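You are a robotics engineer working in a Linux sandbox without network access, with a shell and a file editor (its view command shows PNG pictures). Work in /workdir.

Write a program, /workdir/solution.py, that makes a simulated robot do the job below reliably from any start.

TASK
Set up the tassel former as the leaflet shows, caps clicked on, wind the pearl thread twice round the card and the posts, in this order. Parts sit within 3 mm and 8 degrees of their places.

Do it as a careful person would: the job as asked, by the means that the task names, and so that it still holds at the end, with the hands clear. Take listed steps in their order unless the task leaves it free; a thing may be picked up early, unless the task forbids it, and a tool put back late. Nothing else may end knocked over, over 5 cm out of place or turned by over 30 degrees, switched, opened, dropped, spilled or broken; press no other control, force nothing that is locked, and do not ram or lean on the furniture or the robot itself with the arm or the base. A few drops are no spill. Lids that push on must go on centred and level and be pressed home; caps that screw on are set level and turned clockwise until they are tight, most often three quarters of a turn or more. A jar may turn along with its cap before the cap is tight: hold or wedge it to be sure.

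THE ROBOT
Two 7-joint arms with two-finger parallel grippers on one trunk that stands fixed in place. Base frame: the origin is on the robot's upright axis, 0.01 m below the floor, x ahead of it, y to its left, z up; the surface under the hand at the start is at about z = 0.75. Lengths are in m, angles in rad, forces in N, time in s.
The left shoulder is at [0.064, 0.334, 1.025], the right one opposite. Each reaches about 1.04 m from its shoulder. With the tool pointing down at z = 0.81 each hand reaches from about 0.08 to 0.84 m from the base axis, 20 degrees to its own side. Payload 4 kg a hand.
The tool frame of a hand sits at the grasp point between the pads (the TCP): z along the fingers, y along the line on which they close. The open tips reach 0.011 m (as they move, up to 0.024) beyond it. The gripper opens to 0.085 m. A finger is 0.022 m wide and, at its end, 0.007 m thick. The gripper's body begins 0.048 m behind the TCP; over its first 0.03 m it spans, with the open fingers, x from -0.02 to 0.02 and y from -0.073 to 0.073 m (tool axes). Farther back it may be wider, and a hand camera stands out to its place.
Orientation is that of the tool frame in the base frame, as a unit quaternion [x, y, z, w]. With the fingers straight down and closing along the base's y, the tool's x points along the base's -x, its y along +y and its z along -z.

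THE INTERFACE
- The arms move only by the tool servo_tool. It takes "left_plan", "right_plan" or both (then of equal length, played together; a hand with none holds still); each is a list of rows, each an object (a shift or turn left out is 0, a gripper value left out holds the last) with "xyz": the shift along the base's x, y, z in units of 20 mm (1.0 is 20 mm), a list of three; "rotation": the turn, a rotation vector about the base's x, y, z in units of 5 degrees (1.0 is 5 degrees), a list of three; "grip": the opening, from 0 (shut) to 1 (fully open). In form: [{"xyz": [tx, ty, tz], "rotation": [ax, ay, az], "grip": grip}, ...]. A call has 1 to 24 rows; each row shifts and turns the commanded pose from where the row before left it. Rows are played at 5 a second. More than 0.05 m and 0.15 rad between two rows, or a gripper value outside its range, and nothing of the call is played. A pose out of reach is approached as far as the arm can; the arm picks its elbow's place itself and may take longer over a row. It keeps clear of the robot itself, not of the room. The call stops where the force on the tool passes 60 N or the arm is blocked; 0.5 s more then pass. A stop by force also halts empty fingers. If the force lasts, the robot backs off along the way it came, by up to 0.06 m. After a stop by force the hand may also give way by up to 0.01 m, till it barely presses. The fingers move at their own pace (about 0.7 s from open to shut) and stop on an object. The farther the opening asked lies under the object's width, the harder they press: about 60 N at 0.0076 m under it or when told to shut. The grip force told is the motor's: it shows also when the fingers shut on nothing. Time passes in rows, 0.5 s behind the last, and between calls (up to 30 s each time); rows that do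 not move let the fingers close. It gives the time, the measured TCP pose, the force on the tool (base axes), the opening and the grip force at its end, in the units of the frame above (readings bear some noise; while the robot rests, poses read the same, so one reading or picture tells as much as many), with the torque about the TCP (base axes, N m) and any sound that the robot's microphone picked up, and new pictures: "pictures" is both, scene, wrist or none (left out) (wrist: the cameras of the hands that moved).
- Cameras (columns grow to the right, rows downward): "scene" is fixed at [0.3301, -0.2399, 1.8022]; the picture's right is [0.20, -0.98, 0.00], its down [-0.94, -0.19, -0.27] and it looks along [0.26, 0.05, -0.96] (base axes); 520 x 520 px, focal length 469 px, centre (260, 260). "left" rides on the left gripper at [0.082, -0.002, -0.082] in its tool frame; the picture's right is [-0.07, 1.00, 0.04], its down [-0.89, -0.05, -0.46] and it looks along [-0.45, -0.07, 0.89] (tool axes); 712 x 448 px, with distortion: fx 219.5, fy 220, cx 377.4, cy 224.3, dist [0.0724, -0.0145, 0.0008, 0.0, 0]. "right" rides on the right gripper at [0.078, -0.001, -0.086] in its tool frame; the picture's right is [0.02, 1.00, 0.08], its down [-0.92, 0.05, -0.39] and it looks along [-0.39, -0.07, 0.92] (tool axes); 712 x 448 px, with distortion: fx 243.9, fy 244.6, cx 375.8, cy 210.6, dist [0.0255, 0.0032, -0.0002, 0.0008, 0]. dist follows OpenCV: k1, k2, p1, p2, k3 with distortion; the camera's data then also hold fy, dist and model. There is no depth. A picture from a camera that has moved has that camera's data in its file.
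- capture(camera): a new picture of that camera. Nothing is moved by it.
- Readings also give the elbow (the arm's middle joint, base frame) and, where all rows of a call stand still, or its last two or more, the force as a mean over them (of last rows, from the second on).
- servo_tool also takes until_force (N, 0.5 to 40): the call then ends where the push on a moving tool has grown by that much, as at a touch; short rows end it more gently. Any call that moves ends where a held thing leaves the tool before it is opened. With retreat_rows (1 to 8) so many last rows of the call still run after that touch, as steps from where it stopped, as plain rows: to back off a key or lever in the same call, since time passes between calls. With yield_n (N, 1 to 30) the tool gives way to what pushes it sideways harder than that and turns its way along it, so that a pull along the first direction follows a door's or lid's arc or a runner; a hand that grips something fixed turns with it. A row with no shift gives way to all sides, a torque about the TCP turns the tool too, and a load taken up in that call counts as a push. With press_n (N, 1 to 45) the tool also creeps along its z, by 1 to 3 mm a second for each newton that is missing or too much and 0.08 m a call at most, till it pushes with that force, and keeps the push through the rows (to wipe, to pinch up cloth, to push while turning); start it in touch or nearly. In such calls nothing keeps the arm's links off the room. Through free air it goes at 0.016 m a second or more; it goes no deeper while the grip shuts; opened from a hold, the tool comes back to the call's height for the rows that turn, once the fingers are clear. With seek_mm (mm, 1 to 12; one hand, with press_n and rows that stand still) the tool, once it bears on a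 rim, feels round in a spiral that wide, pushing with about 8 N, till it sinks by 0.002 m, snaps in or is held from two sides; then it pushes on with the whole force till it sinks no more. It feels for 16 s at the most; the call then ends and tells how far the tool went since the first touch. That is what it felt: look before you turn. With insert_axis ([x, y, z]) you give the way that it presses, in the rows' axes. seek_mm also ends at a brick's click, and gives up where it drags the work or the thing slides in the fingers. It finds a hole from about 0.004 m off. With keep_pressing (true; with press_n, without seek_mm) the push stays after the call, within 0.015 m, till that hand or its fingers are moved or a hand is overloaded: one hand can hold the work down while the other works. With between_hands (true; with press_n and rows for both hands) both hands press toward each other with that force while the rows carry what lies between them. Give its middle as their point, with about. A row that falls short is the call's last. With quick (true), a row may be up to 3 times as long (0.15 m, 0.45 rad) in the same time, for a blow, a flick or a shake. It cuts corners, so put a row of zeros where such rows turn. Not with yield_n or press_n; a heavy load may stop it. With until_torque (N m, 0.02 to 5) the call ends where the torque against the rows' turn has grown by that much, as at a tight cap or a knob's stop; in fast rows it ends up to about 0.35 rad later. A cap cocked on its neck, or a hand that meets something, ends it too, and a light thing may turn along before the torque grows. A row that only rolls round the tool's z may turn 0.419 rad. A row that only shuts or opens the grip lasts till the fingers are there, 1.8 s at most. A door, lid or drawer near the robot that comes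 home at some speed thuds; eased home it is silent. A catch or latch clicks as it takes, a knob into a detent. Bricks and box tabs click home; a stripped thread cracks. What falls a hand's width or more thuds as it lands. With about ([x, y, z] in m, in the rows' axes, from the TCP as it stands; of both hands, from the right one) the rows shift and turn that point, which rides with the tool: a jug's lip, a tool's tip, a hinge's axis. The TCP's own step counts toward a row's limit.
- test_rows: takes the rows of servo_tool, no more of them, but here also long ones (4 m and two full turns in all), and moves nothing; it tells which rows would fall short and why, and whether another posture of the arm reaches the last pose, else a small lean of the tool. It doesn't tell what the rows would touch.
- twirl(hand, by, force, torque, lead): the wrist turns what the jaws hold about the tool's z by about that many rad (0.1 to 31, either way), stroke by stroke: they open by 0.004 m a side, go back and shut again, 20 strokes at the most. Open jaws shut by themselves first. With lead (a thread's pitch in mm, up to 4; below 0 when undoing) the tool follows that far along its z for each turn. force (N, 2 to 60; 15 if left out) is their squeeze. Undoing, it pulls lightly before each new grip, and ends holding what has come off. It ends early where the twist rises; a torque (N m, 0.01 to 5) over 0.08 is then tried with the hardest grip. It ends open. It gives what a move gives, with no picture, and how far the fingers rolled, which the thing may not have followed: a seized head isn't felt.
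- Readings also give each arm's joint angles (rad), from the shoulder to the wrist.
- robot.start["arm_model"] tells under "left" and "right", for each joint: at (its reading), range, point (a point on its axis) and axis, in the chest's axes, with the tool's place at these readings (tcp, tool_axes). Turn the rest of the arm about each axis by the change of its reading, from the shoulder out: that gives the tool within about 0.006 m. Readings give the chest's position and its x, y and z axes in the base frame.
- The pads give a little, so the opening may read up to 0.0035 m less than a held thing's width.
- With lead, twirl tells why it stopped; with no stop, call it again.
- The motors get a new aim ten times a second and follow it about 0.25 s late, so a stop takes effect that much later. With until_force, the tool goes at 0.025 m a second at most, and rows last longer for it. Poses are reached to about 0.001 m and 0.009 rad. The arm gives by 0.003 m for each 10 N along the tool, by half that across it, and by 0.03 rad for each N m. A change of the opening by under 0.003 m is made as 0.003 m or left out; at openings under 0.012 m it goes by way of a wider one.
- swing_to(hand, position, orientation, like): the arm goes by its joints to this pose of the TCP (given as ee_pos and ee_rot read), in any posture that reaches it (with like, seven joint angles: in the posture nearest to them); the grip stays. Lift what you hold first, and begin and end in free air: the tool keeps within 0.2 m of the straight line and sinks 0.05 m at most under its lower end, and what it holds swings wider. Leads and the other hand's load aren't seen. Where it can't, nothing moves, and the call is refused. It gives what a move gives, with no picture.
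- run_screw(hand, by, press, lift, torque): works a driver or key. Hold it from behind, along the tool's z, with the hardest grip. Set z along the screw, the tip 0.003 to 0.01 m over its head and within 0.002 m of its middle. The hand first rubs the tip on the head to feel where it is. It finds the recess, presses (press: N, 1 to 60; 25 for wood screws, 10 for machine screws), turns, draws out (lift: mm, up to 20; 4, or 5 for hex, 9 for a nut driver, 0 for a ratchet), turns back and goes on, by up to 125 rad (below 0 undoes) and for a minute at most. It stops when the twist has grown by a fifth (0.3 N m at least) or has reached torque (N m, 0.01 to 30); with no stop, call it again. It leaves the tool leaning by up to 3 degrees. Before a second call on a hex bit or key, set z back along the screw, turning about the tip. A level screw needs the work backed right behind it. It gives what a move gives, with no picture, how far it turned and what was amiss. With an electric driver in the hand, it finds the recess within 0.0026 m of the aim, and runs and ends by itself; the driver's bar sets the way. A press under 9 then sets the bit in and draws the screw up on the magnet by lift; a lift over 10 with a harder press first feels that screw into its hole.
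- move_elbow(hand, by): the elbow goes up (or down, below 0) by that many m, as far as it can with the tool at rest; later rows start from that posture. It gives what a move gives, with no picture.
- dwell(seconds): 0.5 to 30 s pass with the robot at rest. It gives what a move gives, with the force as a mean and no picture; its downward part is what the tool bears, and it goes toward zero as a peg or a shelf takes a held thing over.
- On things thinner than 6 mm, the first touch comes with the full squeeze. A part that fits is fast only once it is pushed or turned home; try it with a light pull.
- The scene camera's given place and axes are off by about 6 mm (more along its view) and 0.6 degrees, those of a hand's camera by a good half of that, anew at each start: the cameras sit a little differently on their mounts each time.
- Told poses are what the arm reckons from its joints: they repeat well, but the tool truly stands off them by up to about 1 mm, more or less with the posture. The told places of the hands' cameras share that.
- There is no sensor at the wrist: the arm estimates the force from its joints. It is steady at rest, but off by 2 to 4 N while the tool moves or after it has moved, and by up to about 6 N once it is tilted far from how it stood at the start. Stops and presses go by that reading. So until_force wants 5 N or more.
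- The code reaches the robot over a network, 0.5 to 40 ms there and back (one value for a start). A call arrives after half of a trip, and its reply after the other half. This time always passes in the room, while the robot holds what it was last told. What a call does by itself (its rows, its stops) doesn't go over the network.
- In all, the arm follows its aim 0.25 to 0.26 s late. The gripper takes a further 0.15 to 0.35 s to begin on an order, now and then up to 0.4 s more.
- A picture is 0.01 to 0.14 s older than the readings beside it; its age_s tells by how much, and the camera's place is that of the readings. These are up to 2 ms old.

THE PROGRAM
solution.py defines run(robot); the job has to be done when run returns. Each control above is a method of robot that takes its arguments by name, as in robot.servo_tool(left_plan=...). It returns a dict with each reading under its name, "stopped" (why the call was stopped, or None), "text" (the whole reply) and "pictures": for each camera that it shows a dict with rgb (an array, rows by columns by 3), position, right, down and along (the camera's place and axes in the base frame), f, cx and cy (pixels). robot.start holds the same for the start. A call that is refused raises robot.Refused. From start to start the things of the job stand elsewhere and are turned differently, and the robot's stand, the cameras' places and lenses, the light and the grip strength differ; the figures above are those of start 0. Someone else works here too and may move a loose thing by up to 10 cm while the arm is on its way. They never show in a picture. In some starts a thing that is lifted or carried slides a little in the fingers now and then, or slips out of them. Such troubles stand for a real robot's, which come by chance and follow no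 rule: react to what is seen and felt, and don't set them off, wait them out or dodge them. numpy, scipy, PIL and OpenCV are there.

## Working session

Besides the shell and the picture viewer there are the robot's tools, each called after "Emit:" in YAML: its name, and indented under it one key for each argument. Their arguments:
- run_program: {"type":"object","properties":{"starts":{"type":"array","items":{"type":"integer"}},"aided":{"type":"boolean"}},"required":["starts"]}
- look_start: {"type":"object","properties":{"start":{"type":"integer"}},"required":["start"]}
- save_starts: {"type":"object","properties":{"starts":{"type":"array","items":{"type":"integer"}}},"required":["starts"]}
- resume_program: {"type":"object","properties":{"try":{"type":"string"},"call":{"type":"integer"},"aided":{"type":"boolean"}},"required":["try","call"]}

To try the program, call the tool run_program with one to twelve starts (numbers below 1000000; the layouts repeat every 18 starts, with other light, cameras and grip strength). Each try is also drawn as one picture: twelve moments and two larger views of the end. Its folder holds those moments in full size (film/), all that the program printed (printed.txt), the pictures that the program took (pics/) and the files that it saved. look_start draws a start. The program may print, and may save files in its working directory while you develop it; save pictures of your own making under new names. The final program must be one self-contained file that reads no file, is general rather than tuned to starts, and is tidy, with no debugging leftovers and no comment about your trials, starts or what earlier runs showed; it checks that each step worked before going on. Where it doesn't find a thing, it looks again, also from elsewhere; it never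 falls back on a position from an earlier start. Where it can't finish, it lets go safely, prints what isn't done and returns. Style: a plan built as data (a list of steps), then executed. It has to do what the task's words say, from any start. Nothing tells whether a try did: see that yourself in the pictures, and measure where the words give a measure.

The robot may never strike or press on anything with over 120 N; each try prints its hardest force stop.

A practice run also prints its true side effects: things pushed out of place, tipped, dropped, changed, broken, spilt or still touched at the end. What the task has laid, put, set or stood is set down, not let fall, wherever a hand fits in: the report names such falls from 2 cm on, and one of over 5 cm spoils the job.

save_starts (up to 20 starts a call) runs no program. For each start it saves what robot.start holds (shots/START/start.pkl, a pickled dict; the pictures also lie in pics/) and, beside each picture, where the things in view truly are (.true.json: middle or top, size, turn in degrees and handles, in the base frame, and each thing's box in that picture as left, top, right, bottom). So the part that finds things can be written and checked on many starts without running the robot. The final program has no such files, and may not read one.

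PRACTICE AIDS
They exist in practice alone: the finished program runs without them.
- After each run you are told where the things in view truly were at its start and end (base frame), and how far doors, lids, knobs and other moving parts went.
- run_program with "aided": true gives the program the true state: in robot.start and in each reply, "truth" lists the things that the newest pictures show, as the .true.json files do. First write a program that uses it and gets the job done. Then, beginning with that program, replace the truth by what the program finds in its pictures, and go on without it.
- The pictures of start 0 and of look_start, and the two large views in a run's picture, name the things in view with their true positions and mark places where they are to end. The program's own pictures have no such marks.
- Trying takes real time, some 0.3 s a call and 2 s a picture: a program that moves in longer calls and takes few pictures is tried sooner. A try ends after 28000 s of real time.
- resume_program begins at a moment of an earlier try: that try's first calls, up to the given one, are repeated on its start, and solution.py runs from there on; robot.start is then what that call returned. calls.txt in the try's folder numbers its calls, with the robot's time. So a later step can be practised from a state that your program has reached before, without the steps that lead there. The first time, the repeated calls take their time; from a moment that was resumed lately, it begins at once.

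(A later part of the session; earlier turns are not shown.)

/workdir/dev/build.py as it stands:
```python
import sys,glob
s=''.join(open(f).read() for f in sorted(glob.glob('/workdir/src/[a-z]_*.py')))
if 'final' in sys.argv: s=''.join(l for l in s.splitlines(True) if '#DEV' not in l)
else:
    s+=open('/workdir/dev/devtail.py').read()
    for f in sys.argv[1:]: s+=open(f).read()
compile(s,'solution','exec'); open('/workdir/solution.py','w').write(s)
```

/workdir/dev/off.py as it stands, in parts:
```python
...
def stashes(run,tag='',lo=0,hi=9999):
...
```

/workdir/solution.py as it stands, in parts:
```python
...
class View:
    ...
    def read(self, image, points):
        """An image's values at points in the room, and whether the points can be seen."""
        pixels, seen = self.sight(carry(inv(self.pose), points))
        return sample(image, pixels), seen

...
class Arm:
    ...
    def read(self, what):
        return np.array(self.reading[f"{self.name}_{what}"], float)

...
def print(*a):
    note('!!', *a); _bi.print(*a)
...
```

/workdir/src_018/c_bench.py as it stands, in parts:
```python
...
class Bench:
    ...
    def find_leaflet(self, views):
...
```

View /workdir/v/a.png

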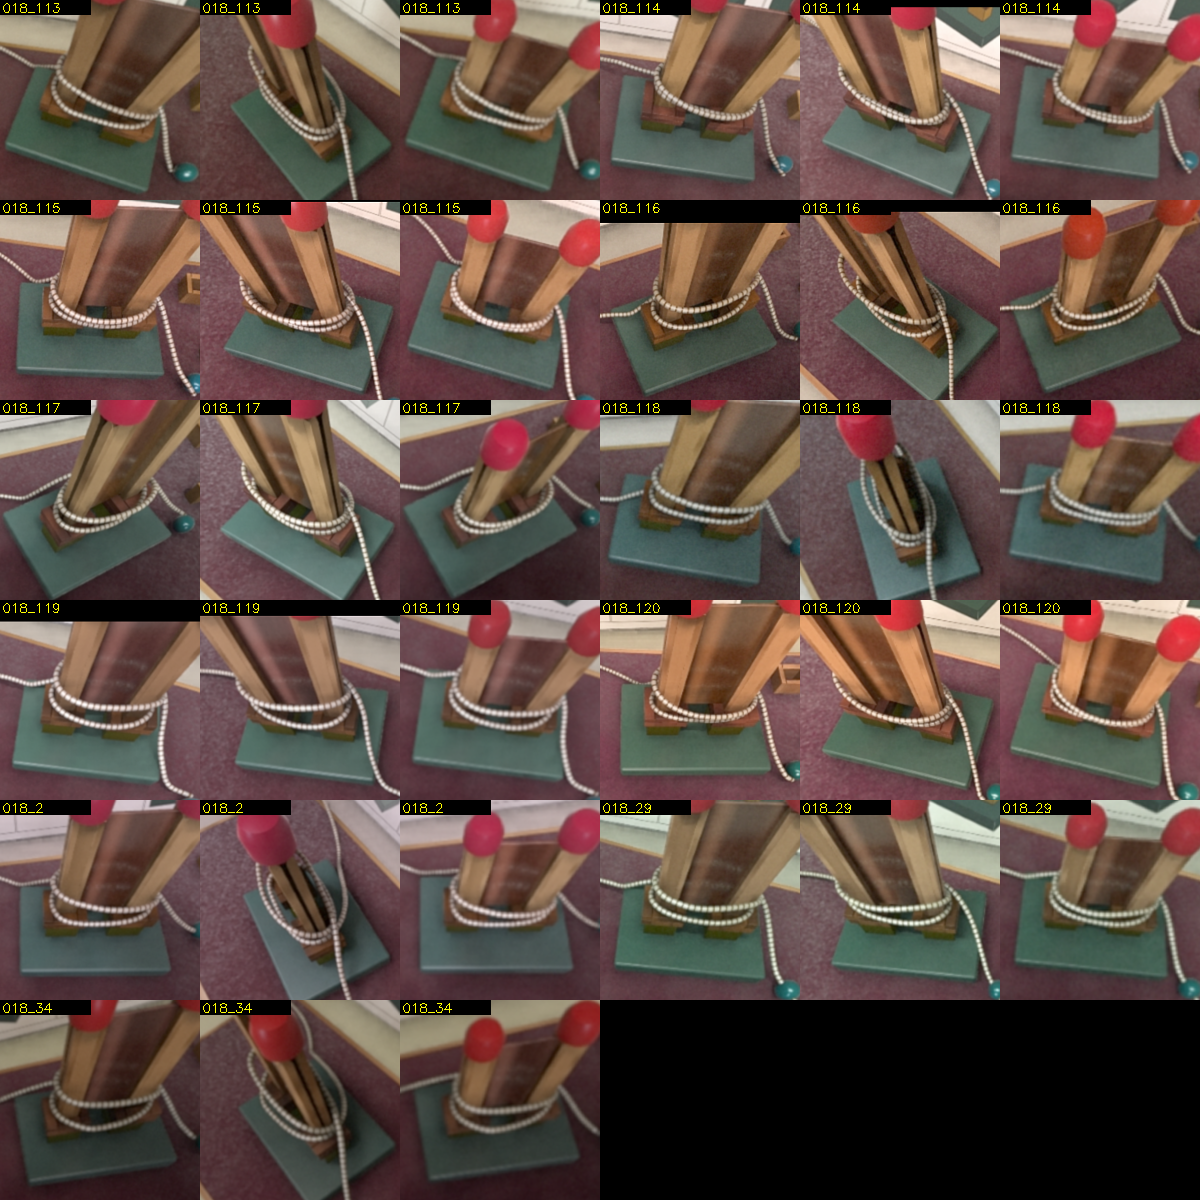

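```bash
cd /workdir/dev; python3 build.py final; cd ..; wc solution.py; awk 'length>120{print FILENAME": "FNR": "length}' solution.py; python3 -m pyflakes solution.py 2>&1 | head; grep -n "note(\|show(\|stash(\|\.last\|versus\|truth\|DEV\|open(" solution.py; sed -n 1,420p solution.py
```

```text
 1781 11407 92889 solution.py
solution.py: 1110: 128
solution.py: 1671: 123
python3.13: No module named pyflakes
829:    def gap_is_open(self, views):
1675:            there, high = (high and merit > SURE, True) if bench.gap_is_open(views) else (merit > 0.2, False)
"""Set up the tassel former and wind the pearl thread twice round it.

The right hand builds, the left hand watches from the side and fetches what lies
out of the right hand's reach. Things are found by fitting models of them to the
hand cameras' pictures. Poses are 4x4 matrices; models are given in millimetres.
"""
import contextlib
import copy
import itertools
from typing import Callable, NamedTuple

import cv2
import numpy as np
from scipy import ndimage, signal
from scipy.spatial.transform import Rotation

X, Y, Z = np.eye(3)
MM = 0.001
WORK_HEIGHT = 0.75
DEG = np.pi / 180
CORNERS = np.array(list(itertools.product((-1.0, 1.0), repeat=3)))
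inv, norm = np.linalg.inv, np.linalg.norm


# ---------------------------------------------------------------- geometry

def frame(place=(0, 0, 0), axes=np.eye(3)):
    pose = np.eye(4)
    pose[:3, :3], pose[:3, 3] = axes, place
    return pose


def turn(axis, degrees):
    return frame(axes=Rotation.from_rotvec(axis * degrees * DEG).as_matrix())


def carry(pose, points):
    """Points of a body under one pose, or under each of a stack of poses."""
    moved = np.asarray(points) @ np.swapaxes(pose[..., :3, :3], -1, -2)
    return moved + (pose[:3, 3] if pose.ndim == 2 else pose[:, None, :3, 3])


def nudged(pose, steps, axes=np.eye(3)):
    """The pose after a shift and a turn about its own origin, both along the given axes."""
    steps = np.asarray(steps, float)
    out = np.broadcast_to(pose, steps.shape[:-1] + (4, 4)).copy()
    out[..., :3, :3] = Rotation.from_rotvec(steps[..., 3:] @ axes.T).as_matrix() @ pose[..., :3, :3]
    out[..., :3, 3] += steps[..., :3] @ axes.T
    return out


def lattice(*ranges):
    return np.stack(np.meshgrid(*ranges, indexing="ij"), -1).reshape(-1, len(ranges)).astype(float)


def span(reach, step):
    count = int(round(reach / step))
    return np.arange(-count, count + 1) * step


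def first(items):
    return items[0]


def unit(vectors):
    return vectors / np.maximum(norm(vectors, axis=-1, keepdims=True), 1e-12)


def wrap(degrees, period=360):
    return (degrees + period / 2) % period - period / 2


def bearing(vector):
    return np.arctan2(vector[..., 1], vector[..., 0]) / DEG


def angle(a, b):
    return np.arccos(np.clip(unit(a) @ unit(b), -1, 1)) / DEG


def entry(origin, rays, half):
    """How far along each ray a box about the origin of coordinates begins (inf: missed)."""
    slope = 1 / np.where(np.abs(rays) < 1e-9, 1e-9, rays)
    middle, spread = -origin * slope, half * np.abs(slope)
    near, far = (middle - spread).max(-1), (middle + spread).min(-1)
    return np.where((near < far) & (far > 0), near, np.inf)


def in_sight(eye, points, boxes):
    """The share of the points that none of the boxes hides from the eye."""
    return np.all([entry((eye - pose[:3, 3]) @ pose[:3, :3], (points - eye) @ pose[:3, :3], half) > 1
                   for pose, half in boxes], 0).mean()


def clearance(poses, carried, boxes):
    """For each pose of a body made of the carried boxes, its gap to the nearest of the other boxes."""
    moved = np.concatenate([poses @ local for local, _ in carried])
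    halves = np.repeat([half for _, half in carried], len(poses), 0)
    least = np.full(len(moved), 0.1)
    for pose, half in boxes:
        local = inv(pose) @ moved
        near = norm(np.maximum(np.abs(local[:, :3, 3]) - half, 0), axis=1) - norm(halves, axis=1) < least
        own = np.swapaxes(local[near, :3, :3], 1, 2)
        crossed = np.cross(own[:, :, None], np.eye(3)).reshape(-1, 9, 3)
        axes = unit(np.concatenate([own, own * 0 + np.eye(3), crossed + 1e-9], 1))
        gaps = (np.abs(axes @ local[near, :3, 3:]) - np.abs(axes) @ half[:, None]
                - np.abs(axes @ local[near, :3, :3]) @ halves[near, :, None])
        least[near] = np.minimum(least[near], gaps.max((1, 2)))
    return least.reshape(len(carried), -1).min(0)


# ---------------------------------------------------------------- models

class Shape:
    """A body as solid boxes, short edge pieces and sample points on its surface."""

    def __init__(self, scale, colour=None, trust=1):
        self.k, self.colour, self.trust = scale * MM, colour, trust
        self.boxes, self.hollows = [], []
        self.ends, self.faces = np.zeros((0, 2, 3)), np.zeros((0, 2, 3))
        self.smooth = np.zeros(0, bool)
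        self.skin, self.area = np.zeros((0, 3)), np.zeros((0, 3))

    def edge(self, a, b, face, other, step, smooth=False):
        """An edge between two faces; a smooth one shows only on the silhouette."""
        count = max(1, int(round(norm(b - a) / step)))
        knots = np.linspace(a, b, count + 1) * self.k
        self.ends = np.r_[self.ends, np.stack([knots[:-1], knots[1:]], 1)]
        self.faces = np.r_[self.faces, [[face, other]] * count]
        self.smooth = np.r_[self.smooth, [smooth] * count]

    def ring(self, middle, half, face, side, step):
        """A level rectangle of edges; its side faces look out (1) or in (-1), or it is flat (0)."""
        for out, along in ((X, Y), (-X, Y), (Y, X), (-Y, X)):
            mid, reach = middle + out * [*half, 0], along * [*half, 0]
            self.edge(mid - reach, mid + reach, face, out * side if side else face, step)

    def solid(self, middle, half, patch=None):
        middle, half = np.array(middle, float), np.array(half, float)
        self.boxes.append((frame(middle * self.k), half * self.k))
        for axis, sign in itertools.product(range(3), (-1, 1)) if patch else ():
            counts = np.maximum(1, np.round(2 * half / patch)).astype(int)
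            ranges = [((np.arange(n) + 0.5) / n * 2 - 1) * h for n, h in zip(counts, half)]
            ranges[axis] = [sign * half[axis]]
            points = lattice(*ranges) + middle
            area = np.eye(3)[axis] * sign * 4 * half.prod() / half[axis] / len(points)
            self.skin = np.r_[self.skin, points * self.k]
            self.area = np.r_[self.area, [area] * len(points)]

    def block(self, middle, half, step, patch=None):
        self.solid(middle, half, patch)
        middle, half = np.array(middle, float), np.array(half, float)
        for up in (Z, -Z):
            self.ring(middle + up * half, half[:2], up, 1, step)
        for a, b in itertools.product((X, -X), (Y, -Y)):
            self.edge(middle + (a + b - Z) * half, middle + (a + b + Z) * half, a, b, step)

    def turned(self, profile, sectors):
        """A body of revolution from (radius, height) pairs, bottom to top."""
        around = np.arange(sectors) * 2 * np.pi / sectors
        mesh = np.array([[[r * np.cos(t), r * np.sin(t), z] for t in around] for r, z in profile])
        beside = np.roll(mesh, -1, 1)
        area = np.cross(beside[:-1] - mesh[1:], beside[1:] - mesh[:-1]) / 2
        face = unit(area)
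        for i, j in np.ndindex(face.shape[:2]):
            if i:
                self.edge(mesh[i, j], beside[i, j], face[i - 1, j], face[i, j], np.inf, True)
            if profile[i][1] != profile[i + 1][1]:
                self.edge(mesh[i, j], mesh[i + 1, j], face[i, j - 1], face[i, j], np.inf, True)
        middles = (mesh[1:] + mesh[:-1] + beside[1:] + beside[:-1]) / 4
        self.skin = np.r_[self.skin, middles.reshape(-1, 3) * self.k]
        self.area = np.r_[self.area, area.reshape(-1, 3)]

    def hollow(self, middle, face, around):
        """A hole or groove, which looks darker than the points around it."""
        self.hollows.append((np.array([middle, *(middle + np.array(around))]) * self.k, face))

    def placed(self, pose):
        return [(pose @ local, half) for local, half in self.boxes]


SOCKET_Y = 29.8
POST_HOLDERS = ((70, -134.7), (70, -199.4))
CARD_HOLDER = (-3, -168)


def make_shapes(scale):
    """The things of the job. Each has z up and its long level axis along y when in its place."""
    colours = dict(board=None, felt=None, stand="green", post="wood", pin="wood", collar="wood", card="wood",
                   cap="red", bead="teal")
    shapes = {name: Shape(scale, colour) for name, colour in colours.items()}
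    board, felt, stand, post, pin, collar, card, cap, bead = shapes.values()
    board.block((0, 0, -5.7), (119.5, 239.6, 4.7), 25)
    for shape in (board, felt):
        shape.ring(0.4 * Z, (112.5, 232.4), Z, 0, 25)
    for x, y in POST_HOLDERS:
        board.solid((x, y, 9), (12.5, 14.5, 9))
    board.solid((*CARD_HOLDER, 9), (6.5, 29.5, 9))
    stand.solid((0, 0, 7.5), (49.3, 68.9, 7), 20)
    stand.ring(14.4 * Z, (49.9, 69.8), Z, 1, 14)
    stand.ring(0.7 * Z, (49.3, 68.9), -Z, 1, 14)
    for y in (SOCKET_Y, -SOCKET_Y):
        stand.solid((0, y, 25.4), (12.4, 14.4, 10.4))
        stand.ring(y * Y + 35.8 * Z, (13, 15.2), Z, 1, 14)
        stand.ring(y * Y + 15.1 * Z, (12.4, 14.4), -Z, 1, 14)
    stand.smooth[:] = True
    post.block((0, 0, 0), (7, 9, 56), 14, 9)
    pin.solid((0, 0, 0), (7, 9, 56))
    for shape in (post, pin):
        shape.turned([(3, 56), (3, 60), (3, 63), (2, 65), (0, 66)], 6)
        shape.solid((0, 0, 60.5), (2, 2, 4.5))
    for face, z in itertools.product((Y, -Y), (-25, 10, 48)):
        post.hollow(9 * face + z * Z, face, [4.3 * X, -4.3 * X])
    for up in (Z, -Z):
        collar.ring(6 * up, (16.6, 18.6), up, 1, 12)
        collar.ring(4.5 * up, (7.6, 9.6), up, -1, 12)
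    for a, b in itertools.product((X, -X), (Y, -Y)):
        collar.edge(16.6 * a + 18.6 * b - 6 * Z, 16.6 * a + 18.6 * b + 6 * Z, a, b, 12)
    for sign in (-1, 1):
        collar.solid((0, sign * 14.1, 0), (16.6, 4.5, 6), 9)
        collar.solid((sign * 12.1, 0, 0), (4.5, 9.6, 6), 9)
    card.block((0, 0, 0), (1, 24, 40), 12, 12)
    cap.turned([(0, -9), (11.4, -9), (12.1, -4), (11.7, 1), (9.4, 7.5), (0, 9.2)], 16)
    cap.hollow(-9 * Z, -Z, [[7 * np.cos(t), 7 * np.sin(t), 0] for t in range(6)])
    cap.solid((0, 0, 0), (10.5, 10.5, 9))
    bead.turned([(0, -7.5), (5, -7.5), (8.6, -3), (8.6, 3), (5, 7.5), (0, 7.5)], 12)
    bead.solid((0, 0, 0), (7.5, 7.5, 7.5))
    return shapes


def tip_reach(gap):
    """How far the fingertips stand beyond the TCP at this opening."""
    return np.sqrt(0.0575 ** 2 - (gap / 2 - 0.0055) ** 2) - 0.0332


def leaflet_shape():
    """The leaflet with its dark panel, from the middle of its lower edge; x runs up the sheet."""
    leaflet = Shape(1, "green")
    leaflet.solid((163, 0, -8), (163, 210, 8))
    leaflet.solid((64.5, -130.5, 0), (48.5, 70.5, 0.1), 14)
    leaflet.ring(np.array([64.5, -130.5, 0]), (48.5, 70.5), Z, 0, 20)
    return leaflet


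def pad_shape():
    """The clean edges of a finger pad, from the middle of its inner face's tip."""
    pad = Shape(1, trust=4)
    for a, b, step in (((-7, 0.2, 0.9), (7, 0.2, 0.9), 4), ((-11, 0.2, -5), (-11, 0.2, -25), 4),
                       ((10, 1.2, -1.2), (10, 5.7, -1.2), 1.5)):
        pad.edge(np.array(a), np.array(b), X, -X, step)
    return pad


def gripper_boxes(gap, camera):
    """The gripper at this opening, with its camera and wrist, as boxes in the tool frame."""
    tip, boxes = tip_reach(gap), []
    for side in (-1, 1):
        def link(a, b, width, thickness):
            a, b = np.array([0, side * a[0], a[1]]), np.array([0, side * b[0], b[1]])
            along = unit(b - a)
            axes = np.c_[X, np.cross(along, X), along]
            boxes.append((frame((a + b) / 2, axes), np.array([width, thickness, norm(b - a) / 2])))
        y = gap / 2
        link((y + 0.00375, tip), (y + 0.00375, tip - 0.0375), 0.011, 0.00375)
        link((y + 0.006, tip - 0.008), (y + 0.011, tip - 0.04), 0.008, 0.005)
        link((y + 0.003, tip - 0.042), (y + 0.032, tip - 0.052), 0.0135, 0.009)
        link((y + 0.007, tip - 0.042), (0.0127, -0.078), 0.0195, 0.007)
        link((y + 0.0255, tip - 0.051), (0.055 + 0.3 * y, -0.085), 0.0135, 0.007)
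    boxes.append((frame([0, 0, -0.063]), np.array([0.02, 0.02, 0.015])))
    boxes.append((frame([0, 0, -0.112]), np.array([0.038, 0.045, 0.039])))
    boxes.append((frame([0, 0, -0.24]), np.array([0.047, 0.047, 0.09])))
    boxes.append((frame(camera - [0, 0, 0.015]), np.array([0.025, 0.035, 0.025])))
    return boxes


# ---------------------------------------------------------------- pictures

# From log RGB to brightness, red over green and green over blue.
TONE = np.array([[1 / 3, 1, 0], [1 / 3, -1, 1], [1 / 3, 0, -1]], np.float32)
CONTRAST = np.array([1, 2, 2], np.float32)
BLACK = 6.0


def sample(image, pixels, method=cv2.INTER_LINEAR):
    """The image's values at an array of (column, row) positions."""
    flat = pixels.reshape(-1, 2).astype(np.float32)
    grid = np.resize(flat, (len(flat) // 512 + 1, 512, 2))
    values = cv2.remap(image, grid, None, method, borderMode=cv2.BORDER_REPLICATE)
    return values.reshape((-1,) + image.shape[2:])[:len(flat)].reshape(pixels.shape[:-1] + image.shape[2:])


def excess(values, where):
    """The values less their mean over those pixels around that belong to a region."""
    total, count = (cv2.blur(np.float32(where * layer), (101, 101)) for layer in (values, 1))
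    return values - total / (count + 1e-6)


def grain(tone):
    """The direction of the edges at each pixel, as cosine and sine of twice its angle; 0 where there is none."""
    right, down = (cv2.Sobel(tone * CONTRAST, -1, *order, scale=1 / 8) for order in ((1, 0), (0, 1)))
    moments = np.stack([right ** 2 - down ** 2, 2 * right * down, right ** 2 + down ** 2], -2).sum(-1)
    moments = cv2.GaussianBlur(moments, (0, 0), 0.8)
    return moments[..., :2] / (moments[..., 2:] + 0.04 ** 2)


class Camera:
    """A camera's lens, and what has been learned of its mounting error and its colours."""

    WIDEST = 1.7

    def __init__(self, picture):
        self.focal = np.array([picture["f"], picture.get("fy", picture["f"])], float)
        self.centre = np.array([picture["cx"], picture["cy"]], float)
        self.dist = np.array(picture.get("dist", np.zeros(5)), float)
        self.size = np.array(picture["rgb"].shape[1::-1])
        self.mount = np.eye(4)
        tone = (np.log(picture["rgb"] + BLACK) @ TONE).reshape(-1, 3)
        low, high = np.percentile(tone[:, 0], [55, 80])
        self.white = np.median(tone[(tone[:, 0] >= low) & (tone[:, 0] <= high)], 0)
        self.felt = (0.4, -0.15)
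        seen = (lattice(range(self.size[1]), range(self.size[0]))[:, ::-1] - self.centre) / self.focal
        ideal = seen.copy()
        for _ in range(12):
            ideal = np.clip(ideal + 0.7 * (seen - self.bend(ideal)), -2.5, 2.5)
        self.rays = np.c_[ideal, np.ones(len(ideal))].reshape(self.size[1], self.size[0], 3).astype(np.float32)

    def bend(self, ideal):
        k1, k2, p1, p2, k3 = self.dist
        x, y = ideal[..., 0], ideal[..., 1]
        r = np.minimum(x * x + y * y, self.WIDEST ** 2)
        grow = 1 + r * (k1 + r * (k2 + r * k3)) + 2 * (p1 * y + p2 * x)
        return np.stack([x * grow + p2 * r, y * grow + p1 * r], -1)

    def project(self, points):
        """Pixels of points in the camera's frame, and whether they lie in the picture."""
        ideal = np.clip(points[..., :2] / np.maximum(points[..., 2:], 0.005), -4, 4)
        pixels = self.bend(ideal) * self.focal + self.centre
        inside = ((pixels > 3) & (pixels < self.size - 4)).all(-1)
        return pixels, inside & (points[..., 2] > 0.02) & (norm(ideal, axis=-1) < self.WIDEST)


class View:
    """One picture, with the robot's parts that may show in it."""

    def __init__(self, camera, picture, robot_boxes=(), tool=None, gap=None):
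        self.camera, self.robot_boxes, self.tool, self.gap = camera, list(robot_boxes), tool, gap
        axes = np.array([picture["right"], picture["down"], picture["along"]], float).T
        self.told = frame(picture["position"], Rotation.from_matrix(axes).as_matrix())
        self.rgb = cv2.GaussianBlur(picture["rgb"].astype(np.float32), (0, 0), 0.6) + BLACK
        self.tone = np.log(self.rgb) @ TONE
        self.grain = grain(self.tone)
        self.depth, self.match = self.cover([]), np.zeros(self.rgb.shape[:2], np.float32)

    @property
    def pose(self):
        return self.told @ self.camera.mount

    def cover(self, boxes, margin=0.0004):
        """The depth of the nearest of these boxes at every second pixel (inf where there is none)."""
        rays = self.camera.rays[::2, ::2]
        depth = np.full(rays.shape[:2], np.inf, np.float32)
        for pose, half in boxes:
            local = inv(self.pose) @ pose
            corners = carry(local, CORNERS * (half + margin))
            origin = -local[:3, 3] @ local[:3, :3]
            if corners[:, 2].max() < 0.02 or (np.abs(origin) < half + margin).all():
                continue
            pixels = self.camera.project(corners)[0] / 2
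            slack = 3 + 0.1 * np.ptp(pixels) if corners[:, 2].min() > 0.02 else 1000
            (u0, v0), (u1, v1) = np.maximum([pixels.min(0) - slack, pixels.max(0) + slack], 0).astype(int)
            window = depth[v0:v1, u0:u1]
            window[:] = np.minimum(window, entry(origin, rays[v0:v1, u0:u1] @ local[:3, :3], half + margin))
        return depth

    def region(self, boxes):
        """The pixels in which these boxes would show."""
        covered = np.isfinite(self.cover(boxes, 0.0015)).repeat(2, 0).repeat(2, 1)
        return covered[:self.rgb.shape[0], :self.rgb.shape[1]]

    def likeness(self, colour, felt=None):
        """How much each pixel looks like the colour, from -1 to 1."""
        bright, red, warm = np.moveaxis(self.tone - self.camera.white, -1, 0)
        felt_red, felt_warm = self.camera.felt

        def unlike_felt():
            """Glossy wood may look just like the felt, so in front of the felt that tells nothing."""
            tint = warm - red * felt_warm / felt_red
            around = cv2.medianBlur(np.uint8(np.clip(tint, 0, 0.11) * 2000), 101) / 2000
            gloss = np.clip((excess(bright, felt & (bright < -0.5)) - 0.2) / 0.2, -0.2, 0.7)
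            dull = np.minimum(0.5, (-bright - 0.4) / 0.15)
            return np.maximum((tint - 1.3 * around - 0.055) / (0.045 + 0.4 * around), np.where(felt, gloss, dull))

        tests = {
            "felt": lambda: [(-bright - 0.55) / 0.15, (np.abs(red) - 0.08) / 0.05],
            "wood": lambda: [unlike_felt(), (red + 0.3 * warm - 0.13) / 0.06, (felt_red + 0.4 - red) / 0.1],
            "red": lambda: [(red - felt_red - 0.33) / 0.15],
            "green": lambda: [(-red - 0.12) / 0.08],
            "teal": lambda: [(-red - warm - 0.45) / 0.12, (-red - 0.2) / 0.1],
        }[colour]()
        return np.clip(np.min(tests, 0), -1, 1).astype(np.float32)

    def expect(self, colour, blockers=(), lookalikes=(), felt=()):
        """Get ready to look for a thing of this colour among other things that are known."""
        self.depth = self.cover(self.robot_boxes + list(blockers))
        if colour:
            self.match = self.likeness(colour, self.region(felt) & ~self.region(self.robot_boxes))
            self.match[self.region(lookalikes) & (self.match > 0)] = 0

    def sight(self, points):
        """Pixels of points in the camera's frame, and whether they can be seen."""
        pixels, inside = self.camera.project(points)
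        return pixels, inside & (points[..., 2] < sample(self.depth, pixels / 2, cv2.INTER_NEAREST) + 0.003)

    def read(self, image, points):
        """An image's values at points in the room, and whether the points can be seen."""
        pixels, seen = self.sight(carry(inv(self.pose), points))
        return sample(image, pixels), seen

    def ground(self, pixels, height):
        """Where the pixels' rays meet a level plane."""
```

```bash
cd /workdir; sed -n 420,880p solution.py
```

```text
        """Where the pixels' rays meet a level plane."""
        rays = sample(self.camera.rays, np.asarray(pixels)) @ self.pose[:3, :3].T
        return self.pose[:3, 3] + rays * (height - self.pose[2, 3]) / np.minimum(rays[..., 2:], -1e-3)


def unhidden(shape, eyes, points):
    """Which of a shape's points its own boxes leave in sight, for each place of the eye."""
    free = np.ones((len(eyes), len(points)), bool)
    for local, half in shape.boxes if len(shape.boxes) > 1 else ():
        free &= entry((eyes - local[:3, 3])[:, None], points - eyes[:, None], half - 0.0002) > 1
    return free


def outline(view, shape, poses):
    """The shape's edge pieces in the picture, for a stack of poses in the camera's frame.

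    Gives their ends in pixels, their normals, and their lengths as seen (0 where hidden).
    """
    eyes, middles = inv(poses)[:, :3, 3], shape.ends.mean(1)
    facing = (np.einsum("nsk,sfk->nsf", eyes[:, None] - middles, shape.faces) > 0).sum(-1)
    points = carry(poses, shape.ends.reshape(-1, 3)).reshape(len(poses), -1, 2, 3)
    pixels, seen = view.sight(points)
    seen = seen.all(-1) & np.where(shape.smooth, facing == 1, facing > 0) & unhidden(shape, eyes, middles)
    along = pixels[:, :, 1] - pixels[:, :, 0]
    length = norm(along, axis=-1) * seen * np.where(facing == 1, 1, 0.5)
    return pixels, unit(along)[..., ::-1] * [1, -1], length


def find_edges(view, shape, pose, reach):
    """Match the shape's edge pieces to the colour edges within some pixels of them."""
    pixels, normals, length = (part[0] for part in outline(view, shape, pose[None]))
    use = length > 0.8
    pixels, normals, length = pixels[use], normals[use], length[use]
    offsets = span(reach + 1.5, 0.5)
    along = pixels[:, :1] + np.linspace(0.12, 0.88, 7)[:, None] * (pixels[:, 1:] - pixels[:, :1])
    profile = sample(view.rgb, along[:, None] + offsets[:, None, None] * normals[:, None, None]).mean(2)
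    change, level = profile[:, 2:] - profile[:, :-2], profile[:, 1:-1]
    slope = norm(change / level.mean(1, keepdims=True) @ TONE * CONTRAST, axis=-1)
    strength = norm(change / level @ TONE * CONTRAST, axis=-1)[:, 1:-1]
    before, at, after = slope[:, :-2], slope[:, 1:-1], slope[:, 2:]
    peak = (at > before) & (at >= after)
    where = offsets[2:-2] + 0.25 * (after - before) / np.maximum(2 * at - before - after, 1e-6) * peak
    merit = peak * strength / (strength + 0.25) * np.exp(-0.5 * (where / (0.8 * reach)) ** 2)
    best = np.arange(len(merit)), merit.argmax(1)
    weight = peak[best] * strength[best] ** 2 / (strength[best] ** 2 + 0.1 ** 2) * np.minimum(length / 8, 1)
    points = shape.ends.mean(1)[use]
    target = (view.camera.project(carry(pose, points))[0] * normals).sum(1) + where[best]
    return points, normals, target, weight * shape.trust


def settle(layout, spread, reaches=(4, 3, 2, 1.5)):
    """Adjust unknowns until the models' edges lie on those in the pictures.

    layout(unknowns) lists (view, shape, pose in the camera's frame); spread is how far
    each unknown may be expected to lie from 0.
    """
    spread = np.array(spread, float)
    x = np.zeros(len(spread))
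    for reach in reaches:
        matches = [find_edges(*sighting, reach) for sighting in layout(x * spread)]
        trust = np.concatenate([match[3] for match in matches])

        def misses(trial):
            return np.concatenate([
                (view.camera.project(carry(pose, points))[0] * normals).sum(1) - target
                for (view, _, pose), (points, normals, target, _) in zip(layout(trial * spread), matches)])

        miss = misses(x)
        slopes = np.stack([(misses(x + 0.01 * e) - miss) / 0.01 for e in np.eye(len(x))], 1)
        step = np.zeros(len(x))
        for _ in range(6):
            weight = trust / (1 + ((miss + slopes @ step) / (0.35 * reach)) ** 2) / 0.5 ** 2
            step = -np.linalg.solve(slopes.T * weight @ slopes + np.eye(len(x)), slopes.T * weight @ miss + x)
        x += step
    return x * spread


def support(views, shape, poses):
    """How well the pictures bear out each pose of the shape: about 1 when fully, 0 or less when not."""
    total, weights = np.zeros(len(poses)), np.full(len(poses), 0.2)
    for view in views:
        local = inv(view.pose) @ poses
        if not view.camera.project(carry(local, shape.skin[::9]))[1].any():
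            continue
        eyes = inv(local)[:, :3, 3]
        area = np.maximum(np.einsum("nsk,sk->ns", unit(eyes[:, None] - shape.skin), shape.area), 0)
        area *= unhidden(shape, eyes, shape.skin + 0.0005 * unit(shape.area))
        pixels, seen = view.sight(carry(local, shape.skin))
        share = area * seen / (area.sum(1, keepdims=True) + 1e-9)
        shown = share.sum(1)
        evidence = 0.25 * (share * sample(view.match, pixels)).sum(1)
        pixels, normals, length = outline(view, shape, local)
        use = length > 0
        along = pixels[use][:, :1] + np.array([[0.2], [0.5], [0.8]]) * np.diff(pixels[use], axis=1)
        across = normals[use][:, None]
        step = norm((sample(view.tone, along + across) - sample(view.tone, along - across)).mean(1) * CONTRAST, axis=1)
        border = (sample(view.match, along + 2 * across) - sample(view.match, along - 2 * across)).mean(1)
        merit = np.zeros(length.shape)
        x, y = normals[use].T
        aligned = (sample(view.grain, along).mean(1) * np.c_[x * x - y * y, 2 * x * y]).sum(1)
        merit[use] = 0.5 * step / (step + 0.3) + 0.15 * np.abs(border) + 0.8 * aligned - 0.44
        evidence += shown * (merit * length).sum(1) / (length.sum(1) + 1)
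        for points, face in shape.hollows:
            pixels, seen = view.sight(carry(local, points))
            bright = sample(view.tone, pixels)[..., 0]
            facing = np.clip(unit(eyes - points[0]) @ face / 0.2 - 1, 0, 1) * seen.all(1)
            darkness = np.clip(bright[:, 1:].min(1) - bright[:, 0] - 0.1, -0.15, 0.3)
            evidence += facing * darkness / np.sqrt(len(shape.hollows))
        sharpness = min(1.0, view.camera.focal[0] * MM / norm(eyes, axis=1).mean() / 1.5)
        worth = sharpness * np.sqrt(np.minimum(4 * area.sum(1) / norm(shape.area, axis=1).sum(), 1))
        total += worth * evidence
        weights += worth * np.sqrt(shown)
    return total / weights.mean()


def climb(views, shape, poses, spread, axes=np.eye(3), unlikely=0):
    """Search round the best of the poses, ever more narrowly, for what the pictures bear out best."""
    chance = np.random.default_rng(0)
    steps, unlikely = np.zeros((len(poses), 6)), np.zeros(len(poses)) + unlikely
    for width, keep in ((1, 10), (0.7, 8), (0.4, 5), (0.2, 3), (0, 1)):
        merit = support(views, shape, nudged(poses, steps, axes)) - 0.003 * ((steps / spread) ** 2).sum(1)
        best = np.argsort(unlikely - merit)[:keep]
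        parents = np.resize(best, 150)
        poses, steps, unlikely = poses[parents], steps[parents], unlikely[parents]
        steps[len(best):] += chance.normal(size=(150 - len(best), 6)) * spread * width
    return nudged(poses[0], steps[0], axes)


def refine(views, shape, pose, spread, axes=np.eye(3), reaches=(3, 2, 1.5)):
    def layout(steps):
        return [(view, shape, inv(view.pose) @ nudged(pose, steps, axes)) for view in views]
    return nudged(pose, settle(layout, spread, reaches), axes)


def find_rectangle(view, middle, reach, half, yaws, scales, cell):
    """The level rectangle near middle that best covers the colour looked for: (merit, pose, scale)."""
    ticks, best = span(reach + max(half), cell), (-np.inf, None, None)
    plane = lattice(ticks, ticks, [0])
    for yaw in yaws:
        base = frame(middle) @ turn(Z, yaw)
        match, seen = view.read(view.match, carry(base, plane))
        plan = (match * seen).reshape(len(ticks), -1)
        for scale in scales:
            size = 2 * np.round(np.array(half) * scale / cell - 0.5).astype(int) + 1
            inner = ndimage.uniform_filter(plan, size) * size.prod()
            band = ndimage.uniform_filter(plan, size + 8) * (size + 8).prod() - inner
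            merit = (inner / size.prod() - band / ((size + 8).prod() - size.prod())).ravel() / 2
            merit[np.abs(plane).max(1) > reach] = -1
            if merit.max() > best[0]:
                best = merit.max(), base @ frame(plane[merit.argmax()]), scale
    return best


# ---------------------------------------------------------------- what is on the table

def spread(x, y, z, about_x, about_y, about_z):
    return np.array([x * MM, y * MM, z * MM, about_x * DEG, about_y * DEG, about_z * DEG])


# The ways in which each kind of part can lie, each with the turn after which it looks the same.
POSTURES = {
    "post": [(np.eye(4), 180), (turn(Y, 90), 360), (turn(X, 90), 360)],
    "collar": [(np.eye(4), 180), (turn(Y, 90), 180), (turn(X, 90), 180)],
    "card": [(np.eye(4), 180), (turn(Y, 90), 180)],
    "cap": [(np.eye(4), 1), (turn(Y, 90), 360), (turn(Y, 125), 360), (turn(Y, 155), 360), (turn(Y, 180), 1)],
    "bead": [(turn(Y, 90), 180)],
}
FOUND, SURE = 0.3, 0.55
# How far right of the board's middle the things that are not of this job begin, in mm.
OTHER_THINGS = 430


class Part:
    def __init__(self, kind, shape, pose, merit=0):
        self.kind, self.shape, self.pose, self.merit = kind, shape, pose, merit
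        self.seat, self.misses = None, 0

    @property
    def place(self):
        return self.pose[:3, 3]

    @property
    def upright(self):
        return self.pose[2, 2] > 0.9

    @property
    def boxes(self):
        return self.shape.placed(self.pose)


class Bench:
    """The board, the stand and the parts, as far as they have been seen."""

    def __init__(self, board, stand, scale):
        self.board, self.stand, self.parts, self.leaflet = board, stand, [], []
        self.resize(scale)

    def resize(self, scale):
        self.scale, self.k, self.shapes = scale, scale * MM, make_shapes(scale)

    @classmethod
    def discover(cls, view):
        """A first idea of the board and the stand from one picture, or None."""
        view.expect("felt")
        middle = view.ground(view.camera.centre, WORK_HEIGHT)
        merit, board, scale = find_rectangle(view, middle, 0.35, (0.116, 0.236), span(30, 1.5),
                                             np.arange(0.87, 1.1, 0.02), 0.004)
        if merit < 0.65:
            return None
        view.expect("green")
        merit, stand, _ = find_rectangle(view, board[:3, 3] + 0.012 * Z, 0.12, (0.05, 0.07), span(88, 2),
                                         [scale], 0.002)
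        return cls(board, frame(-0.012 * Z) @ stand, scale) if merit > 0.55 else None

    def calibrate(self, views, finger_views, known):
        """Learn the camera's mounting error and colours, and where its arm finds the board and the stand."""
        camera, pad = views[0].camera, pad_shape()
        doubt = [0.002] * 3 + [1e-5] * 5 if known else [0.01, 0.01, 0.015, 0.03, 0.01, 0.01, 0.03, 0.04]
        doubt = np.r_[spread(4, 4, 4, 0.4, 0.4, 0.4), doubt]

        def state(x):
            return (nudged(camera.mount, x[:6]), nudged(self.board, [*x[6:9], 0, 0, x[9]]),
                    nudged(self.stand, [*x[6:8] + x[10:12], x[8], 0, 0, x[12]]))

        def layout(x):
            mount, board, stand = state(x)
            size = np.diag([1 + x[13]] * 3 + [1])
            things = [(view, self.shapes[name], pose @ size) for view in views
                      for name, pose in ((edges, board), ("stand", stand))]
            things += [(view, pad, view.tool @ np.diag([1, side, 1, 1]) @ frame([0, view.gap / 2, tip_reach(view.gap)]))
                       for view in with_fingers for side in (-1, 1)]
            return [(view, shape, inv(view.told @ mount) @ pose) for view, shape, pose in things]

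        for edges, with_fingers, reaches in (("felt", [], (20, 14, 10, 7)), ("board", [], (5, 4, 3, 2)),
                                             ("board", finger_views, (12, 8, 5, 3, 2, 1.5))):
            for view in views:
                view.expect(None)
            x = settle(layout, doubt, reaches)
            camera.mount, self.board, self.stand = state(x)
            self.resize(self.scale * (1 + x[13]))

        def tone_at(points):
            tones = [view.read(view.tone, carry(self.board, points * self.k)) for view in views]
            return np.median(np.concatenate([tone[seen] for tone, seen in tones]), 0)

        camera.white = tone_at(np.r_[lattice([-150, -180], span(250, 25), [-10]),
                                     lattice(span(100, 25), [-290, -265, 265], [-10])])
        camera.felt = (tone_at(lattice(span(100, 20), [-100, 110, 140, 170, 200], [0])) - camera.white)[1:]

    @property
    def table(self):
        return self.board[2, 3] - 10 * self.k

    def on_board(self, middle, half):
        return self.board @ frame(np.array(middle) * self.k), np.array(half) * self.k

    def holders(self):
        return self.shapes["board"].placed(self.board)[1:]

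    def find_leaflet(self, views):
        shape = leaflet_shape()
        for view in views:
            view.expect(shape.colour)
        poses = np.array([self.board @ frame([x, y, -10 * self.k]) @ turn(Z, yaw) @ turn(Y, -55)
                          for x, y, yaw in lattice(np.arange(0.11, 0.26, 0.007), span(0.12, 0.01), span(8, 4))])
        doubt = spread(5, 5, 0.5, 0.2, 0.2, 2)
        pose = climb(views, shape, poses, doubt)
        self.leaflet = shape.placed(refine(views, shape, pose, doubt))[:1]
        return support(views, shape, pose[None])[0]

    def loose(self, kind):
        return [part for part in self.parts if part.kind == kind and part.seat is None]

    def solids(self, but=None):
        """Everything that stands on the table or on the board, as boxes."""
        parts = [box for part in self.parts if part is not but for box in part.boxes]
        return parts + self.holders() + self.shapes["stand"].placed(self.stand) + self.leaflet

    def obstacles(self, but=None):
        """The solids, the room under the mounted caps, and the table right of the work, where other things lie."""
        eaves = [(pose @ frame(-0.04 * Z), half + [0.002, 0.002, 0.04]) for part in self.parts
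                 if part.kind == "cap" and part.seat is not None and part is not but for pose, half in part.boxes]
        return self.solids(but) + eaves + [self.on_board((0, -OTHER_THINGS - 270, 70), (400, 270, 90))]

    def ground(self, wider=0):
        """The table and the board as boxes, the board wider by some mm."""
        return [self.on_board((0, 0, -30), (900, 1200, 20)), self.on_board((0, 0, -5), (120 + wider, 240 + wider, 5))]

    def put_stand(self, pose):
        """Take the stand, with what is mounted on it, to be at this pose."""
        for part in self.parts:
            if part.seat is not None:
                part.pose = pose @ inv(self.stand) @ part.pose
        self.stand = pose

    def free_spots(self, part):
        """Level places with room around them, on the board and in front of it."""
        spots = carry(self.board, np.r_[lattice([-175, -215], span(200, 40), [-10]),
                                        lattice(span(60, 30), [140, 170], [0])] * self.k)
        spots = spots[spots[:, 1] < 0.08]
        if part.kind == "bead":
            middle = self.stand[:3, 3]
            spots = spots[np.argsort(-unit(spots - middle) @ (part.place - middle))[:8]]
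        room = clearance(np.array([frame(spot) for spot in spots]), [(np.eye(4), 0.02 * Z)], self.obstacles(part))
        return spots[room >= min(0.07, room.max())]

    def floor(self, points, wider=0):
        """The height of the table, the board, a holder or the stand under each point."""
        height = np.full(points.shape[:-1], self.table)
        for pose, half in self.ground(wider)[1:] + self.holders() + self.shapes["stand"].placed(self.stand):
            over = (np.abs((points - pose[:3, 3]) @ pose[:3, :2]) < half[:2]).all(-1)
            height[over] = pose[2, 3] + half[2]
        return height

    def rested(self, shape, poses):
        """The poses lowered onto what is under them, and tipped where the shape would tip."""
        spots = carry(poses, shape.skin)
        arms = spots - poses[:, None, :3, 3]
        slopes = np.r_[[[0, 0]], [[s * np.cos(t), s * np.sin(t)] for s in (0.1, 0.2, 0.3, 0.42)
                                  for t in np.arange(12) * np.pi / 6]]
        needed = (self.floor(spots) - arms[..., 2])[..., None] - arms[..., :2] @ slopes.T
        heights = needed.max(1)
        best = (heights + 0.002 * norm(slopes, axis=1)).argmin(1)
        out = poses.copy()
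        tips = Rotation.from_rotvec(np.c_[slopes[best, 1], -slopes[best, 0], 0 * best]).as_matrix()
        out[:, :3, :3], out[:, 2, 3] = tips @ poses[:, :3, :3], heights[np.arange(len(best)), best]
        return out

    def prepare(self, views, kind, but=None):
        """Make the pictures ready for a search for this kind of part."""
        colour = self.shapes[kind].colour
        alike = [box for part in self.parts if part is not but and part.shape.colour == colour for box in part.boxes]
        if colour == "wood":
            alike += self.holders() + self.shapes["stand"].placed(self.stand)[1:]
            alike += [self.on_board((side * 116, 0, -5), (3.7, 240, 5)) for side in (-1, 1)]
            alike += [self.on_board((0, side * 236, -5), (120, 3.7, 5)) for side in (-1, 1)]
        for view in views:
            view.expect(colour, self.solids(but), alike, self.ground()[1:])

    def spots(self, views, shape, posture, middle, reach):
        """Places near middle where the pictures agree on the colour at the height of such a part."""
        cell = 0.003
        ticks = span(reach, cell)
        plane = lattice(ticks, ticks, [0]) + middle * [1, 1, 0]
        plane[:, 2] = np.minimum(self.floor(plane), self.board[2, 3] + 15 * self.k)
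        size = np.ptp(carry(posture, shape.skin), axis=0)
        layers = []
        for level in (0.45, 0.8) if size[2] > 0.06 else (0.75,):
            readings = [view.read(view.match, plane + level * size[2] * Z) for view in views]
            count = sum(seen for _, seen in readings)
            layers.append((sum(match * seen for match, seen in readings) - 0.2) / (count + 0.5))
        plan = np.clip(np.min(layers, 0) + 0.3, 0, 1).reshape(len(ticks), -1) ** 2
        wide = ndimage.grey_opening(ndimage.grey_closing(plan, 4), int((min(size[:2]) + 0.03) / cell))
        plan = np.maximum(plan - ndimage.grey_dilation(wide, 7), 0)
        blobs = ndimage.gaussian_filter(plan, max(size[:2].mean() / 3, 0.006) / cell)
        peaks = np.flatnonzero((blobs == ndimage.maximum_filter(blobs, 9)) & (blobs > 0.008))
        return plane[peaks[np.argsort(-blobs.ravel()[peaks])]]

    def guesses(self, shape, place, posture, reach, step):
        """Poses in which the shape could rest near this place, and how far off each may be."""
        lie, period = posture
        size, ticks = np.ptp(carry(lie, shape.skin), axis=0), span(reach, step)
        poses = np.array([frame(place + shift) @ turn(Z, yaw) @ lie for shift in lattice(ticks, ticks, [0])
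                          for yaw in np.arange(0, period, 30 if size[:2].max() < 0.03 else 12)])
        if size[2] > 0.06:
            poses[:, 2, 3] = min(self.floor(place[None])[0], self.board[2, 3]) - shape.skin[:, 2].min()
            return poses, spread(2, 2, 0.7, 1.5, 1.5, 8)
        uneven = np.ptp(self.floor(carry(poses, shape.skin))) > 0
        tipping = (0.2 if uneven else 0.06) / size.max()
        return self.rested(shape, poses), spread(2, 2, 1, tipping, tipping, 6)

    def fit(self, views, shape, place, postures):
        """How well the pictures bear out the shape near this place, and its best pose."""
        def afloat(pose):
            return min(abs(carry(pose, shape.skin)[:, 2].min() - self.floor(pose[None, :3, 3])[0]), 0.005)

        results = []
        for posture in postures:
            poses, doubt = self.guesses(shape, place, posture, 0.007, 0.0035)
            pose = refine(views, shape, climb(views, shape, poses, doubt), doubt / 2)
            if posture[1] > 1:
                turned = nudged(pose, np.arange(0, posture[1], 15)[:, None] * spread(0, 0, 0, 0, 0, 1))
                pose = refine(views, shape, climb(views, shape, turned, doubt / 3), doubt / 2)
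            if shape is self.shapes["post"] and pose[2, 2] < 0.9:
                either_way = np.array([pose, pose @ turn(X, 180)])
                pose = either_way[support(views, self.shapes["pin"], either_way).argmax()]
            results.append((support(views, shape, pose[None])[0], pose))
        return max(results, key=lambda result: result[0] - 30 * afloat(result[1]) * (shape.colour == "red"))

    def search(self, views, kind, middle, reach, postures):
        """The part of this kind near middle that is not known yet and shows best, or None."""
        self.prepare(views, kind)
        shape, rough = self.shapes[kind], []

        def is_new(place):
            return (carry(inv(self.board), place)[1] > -OTHER_THINGS * self.k
                    and all(norm(place - part.place) > 0.012 for part in self.parts if part.kind == kind))

        for posture in postures:
            for spot in list(filter(is_new, self.spots(views, shape, posture[0], middle, reach)))[:14]:
                poses = self.guesses(shape, spot, posture, 0.012 if kind == "collar" else 0.004, 0.004)[0]
                merit = support(views, shape, poses)
                rough.append((merit.max(), poses[merit.argmax(), :3, 3], posture))
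        rough = sorted((guess for guess in rough if is_new(guess[1])), key=first, reverse=True)
        results = [self.fit(views, shape, place, [posture]) for merit, place, posture in rough[:3]
                   if merit > rough[0][0] - 0.2]
        merit, pose = max((result for result in results if is_new(result[1][:3, 3])), key=first, default=(0, None))
        return Part(kind, shape, pose, merit) if merit > FOUND else None

    def gap_is_open(self, views):
        """Whether the stand's green shows between the posts, where the card's lower end belongs."""
        gap = carry(self.stand, lattice([0], span(8, 2), np.arange(53, 60)) * self.k)
        return np.mean([view.read(view.likeness("green"), gap)[0] > 0 for view in views]) > 0.04

    def strands(self, views):
        """How many strands of the thread are seen to pass in front of both posts, above the collars."""
        heights, counts = np.arange(41, 112, 0.5), {-1: [], 1: []}
        for view, side, y in itertools.product(views, counts, (21, 24, 27, 30, 33)):
            line = carry(self.stand, lattice([-15], side * y + span(1.5, 0.75), heights) * self.k)
            blue = view.read(view.rgb, line)[0][:, 2].reshape(-1, len(heights)).mean(0)
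            ridges = ndimage.white_tophat(np.log(blue), 40)
            peaks = signal.find_peaks(ridges, height=max(0.3, 0.45 * ridges.max()), prominence=0.08)[0]
            counts[side].append(len(peaks))
        return min(sorted(seen)[-2] for seen in counts.values())


# ---------------------------------------------------------------- the arms

WRIST_TO_TCP, UPPER_ARM, FOREARM, STRETCH = 0.3095, 0.421, 0.3144, 0.7275
# How far the elbow may stand out to the side, in degrees about the line from shoulder to wrist.
SWIVELS = np.arange(10, 105, 0.5)
# The joint angles that are used: clear of the joints' ends, and of a straight shoulder, elbow or wrist.
JOINT_RANGES = np.array([(-2.8, 2.8), (0.25, 2), (-2.8, 2.8), (0.28, 2.42), (-0.7, 2.75), (0.55, 1.92), (-2.85, 2.85)])
FULLY_OPEN = 0.085


class Trouble(Exception):
    """Something did not go as planned; the step may be tried again."""


def attitude(heading, lean, roll=0):
    """Tool axes with the fingers leaning from straight down toward a heading, the camera on top."""
    angles = np.stack(np.broadcast_arrays(heading, roll, np.negative(lean)), -1)
    return Rotation.from_euler("ZXY", angles, degrees=True).as_matrix() * [1, -1, -1]


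def raised(pose, height):
    return frame(height * Z) @ pose


class Arm:
    """One arm with its gripper and camera, and the part that it holds."""

    def __init__(self, robot, reading, name):
        self.robot, self.reading, self.name = robot, reading, name
        self.side, self.offset = 1 if name == "left" else -1, np.zeros(3)
        upright, level = reading["arm_model"][name]["point"][:2]
        self.shoulder = reading["chest position"] + np.r_[upright[:2], level[2]] @ reading["chest axes"]
        picture = reading["pictures"][name]
        self.camera, self.eye = Camera(picture), carry(inv(self.pose), picture["position"])
        self.other = self.part = self.hold = self.width = self.origin = None
```

```bash
cd /workdir; sed -n '1110p;1671p' solution.py; cat > dev/unused.py <<'E'
import ast,re,collections
s=open('/workdir/solution.py').read(); t=ast.parse(s)
words=collections.Counter(re.findall(r'\w+',s))
for n in ast.walk(t):
    if isinstance(n,(ast.FunctionDef,ast.ClassDef)):
        uses=sum(1 for m in ast.walk(t) if isinstance(m,ast.Name) and m.id==n.name or isinstance(m,ast.Attribute) and m.attr==n.name)
        if not uses: print('unused def',n.name)
    if isinstance(n,ast.FunctionDef):
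        st={m.id for m in ast.walk(n) if isinstance(m,ast.Name) and isinstance(m.ctx,ast.Store)}|{a.arg for a in n.args.args}
        ld={m.id for m in ast.walk(n) if isinstance(m,ast.Name) and isinstance(m.ctx,ast.Load)}
        if st-ld-{'_'}: print(n.name,'unused',st-ld-{'_'})
ld={m.id for m in ast.walk(t) if isinstance(m,ast.Name) and isinstance(m.ctx,ast.Load)}
for n in t.body:
    if isinstance(n,ast.Assign):
        for m in ast.walk(n):
            if isinstance(m,ast.Name) and isinstance(m.ctx,ast.Store) and m.id not in ld: print('unused global',m.id)
    if isinstance(n,(ast.Import,ast.ImportFrom)):
        for a in n.names:
            if (a.asname or a.name) not in ld: print('unused import',a.name)
la={m.attr for m in ast.walk(t) if isinstance(m,ast.Attribute) and isinstance(m.ctx,ast.Load)}
print('attrs',{m.attr for m in ast.walk(t) if isinstance(m,ast.Attribute) and isinstance(m.ctx,ast.Store)}-la)
E
python3 dev/unused.py
```

```text
    tips = (bites * [-1, 0, 1] * MM)[:, None] + lattice([-0.0105, 0.0105], span(width / 2 + 0.008, width / 2 + 0.008)[::2], [0])
        part.pose = refine(views, part.shape, climb(views, part.shape, poses, doubt, unlikely=0.12 * (heights > 0)), doubt)
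unused def angle
unused def run
unused def __init__
unused def __init__
unused def __init__
unused def __init__
unused def __init__
unused def __init__
unused def __init__
release unused {'self'}
press unused {'self'}
attrs set()
```

```bash
cd /workdir/dev; cat > t63.py <<'E'
from off import *
out=[]
for d in sorted(glob.glob('/workdir/runs/01[68]_start*')):
    run=d.split('/')[-1].replace('_start','_')
    for s,job,V,part in stashes(run,'survey'):
        out.append(round(float(job.bench.find_leaflet(V)),2))
print(sorted(out))
E
python3 t63.py; grep -n "angle(" ../src/*.py devtail.py | grep -v rectangle | head; grep -n "spread" ../src/a_geo.py ../src/b_view.py; grep -n "entry(" ../src/*.py
```

```text
[0.43, 0.5, 0.53, 0.54, 0.55, 0.56, 0.58, 0.59, 0.59, 0.61, 0.62, 0.63, 0.63, 0.65, 0.65, 0.65, 0.69, 0.69, 0.69, 0.71, 0.71, 0.71, 0.72, 0.73]
../src/a_geo.py:77:def angle(a, b):
devtail.py:23:    return '<%.1f %.1f %.1f y%.0f t%.0f/%d%s>' % (*(p - c) * 1000, wrap(bearing(pose[:3, 1]) - t['yaw'], 180) * (kind not in ('cap', 'bead', 'reel')), angle(pose[:3, 2], Z), t['tilt'], '' if n == _S['n'] else ' old')
../src/a_geo.py:84:    middle, spread = -origin * slope, half * np.abs(slope)
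../src/a_geo.py:85:    near, far = (middle - spread).max(-1), (middle + spread).min(-1)
../src/b_view.py:197:def settle(layout, spread, reaches=(4, 3, 2, 1.5)):
../src/b_view.py:200:    layout(unknowns) lists (view, shape, pose in the camera's frame); spread is how far
../src/b_view.py:203:    spread = np.array(spread, float)
../src/b_view.py:204:    x = np.zeros(len(spread))
../src/b_view.py:206:        matches = [find_edges(*sighting, reach) for sighting in layout(x * spread)]
../src/b_view.py:212:                for (view, _, pose), (points, normals, target, _) in zip(layout(trial * spread), matches)])
../src/b_view.py:221:    return x * spread
../src/b_view.py:262:def climb(views, shape, poses, spread, axes=np.eye(3), unlikely=0):
../src/b_view.py:267:        merit = support(views, shape, nudged(poses, steps, axes)) - 0.003 * ((steps / spread) ** 2).sum(1)
../src/b_view.py:271:        steps[len(best):] += chance.normal(size=(150 - len(best), 6)) * spread * width
../src/b_view.py:275:def refine(views, shape, pose, spread, axes=np.eye(3), reaches=(3, 2, 1.5)):
../src/b_view.py:278:    return nudged(pose, settle(layout, spread, reaches), axes)
../src/a_geo.py:81:def entry(origin, rays, half):
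../src/a_geo.py:91:    return np.all([entry((eye - pose[:3, 3]) @ pose[:3, :3], (points - eye) @ pose[:3, :3], half) > 1
../src/b_view.py:99:            window[:] = np.minimum(window, entry(origin, rays[v0:v1, u0:u1] @ local[:3, :3], half + margin))
../src/b_view.py:156:        free &= entry((eyes - local[:3, 3])[:, None], points - eyes[:, None], half - 0.0002) > 1
```

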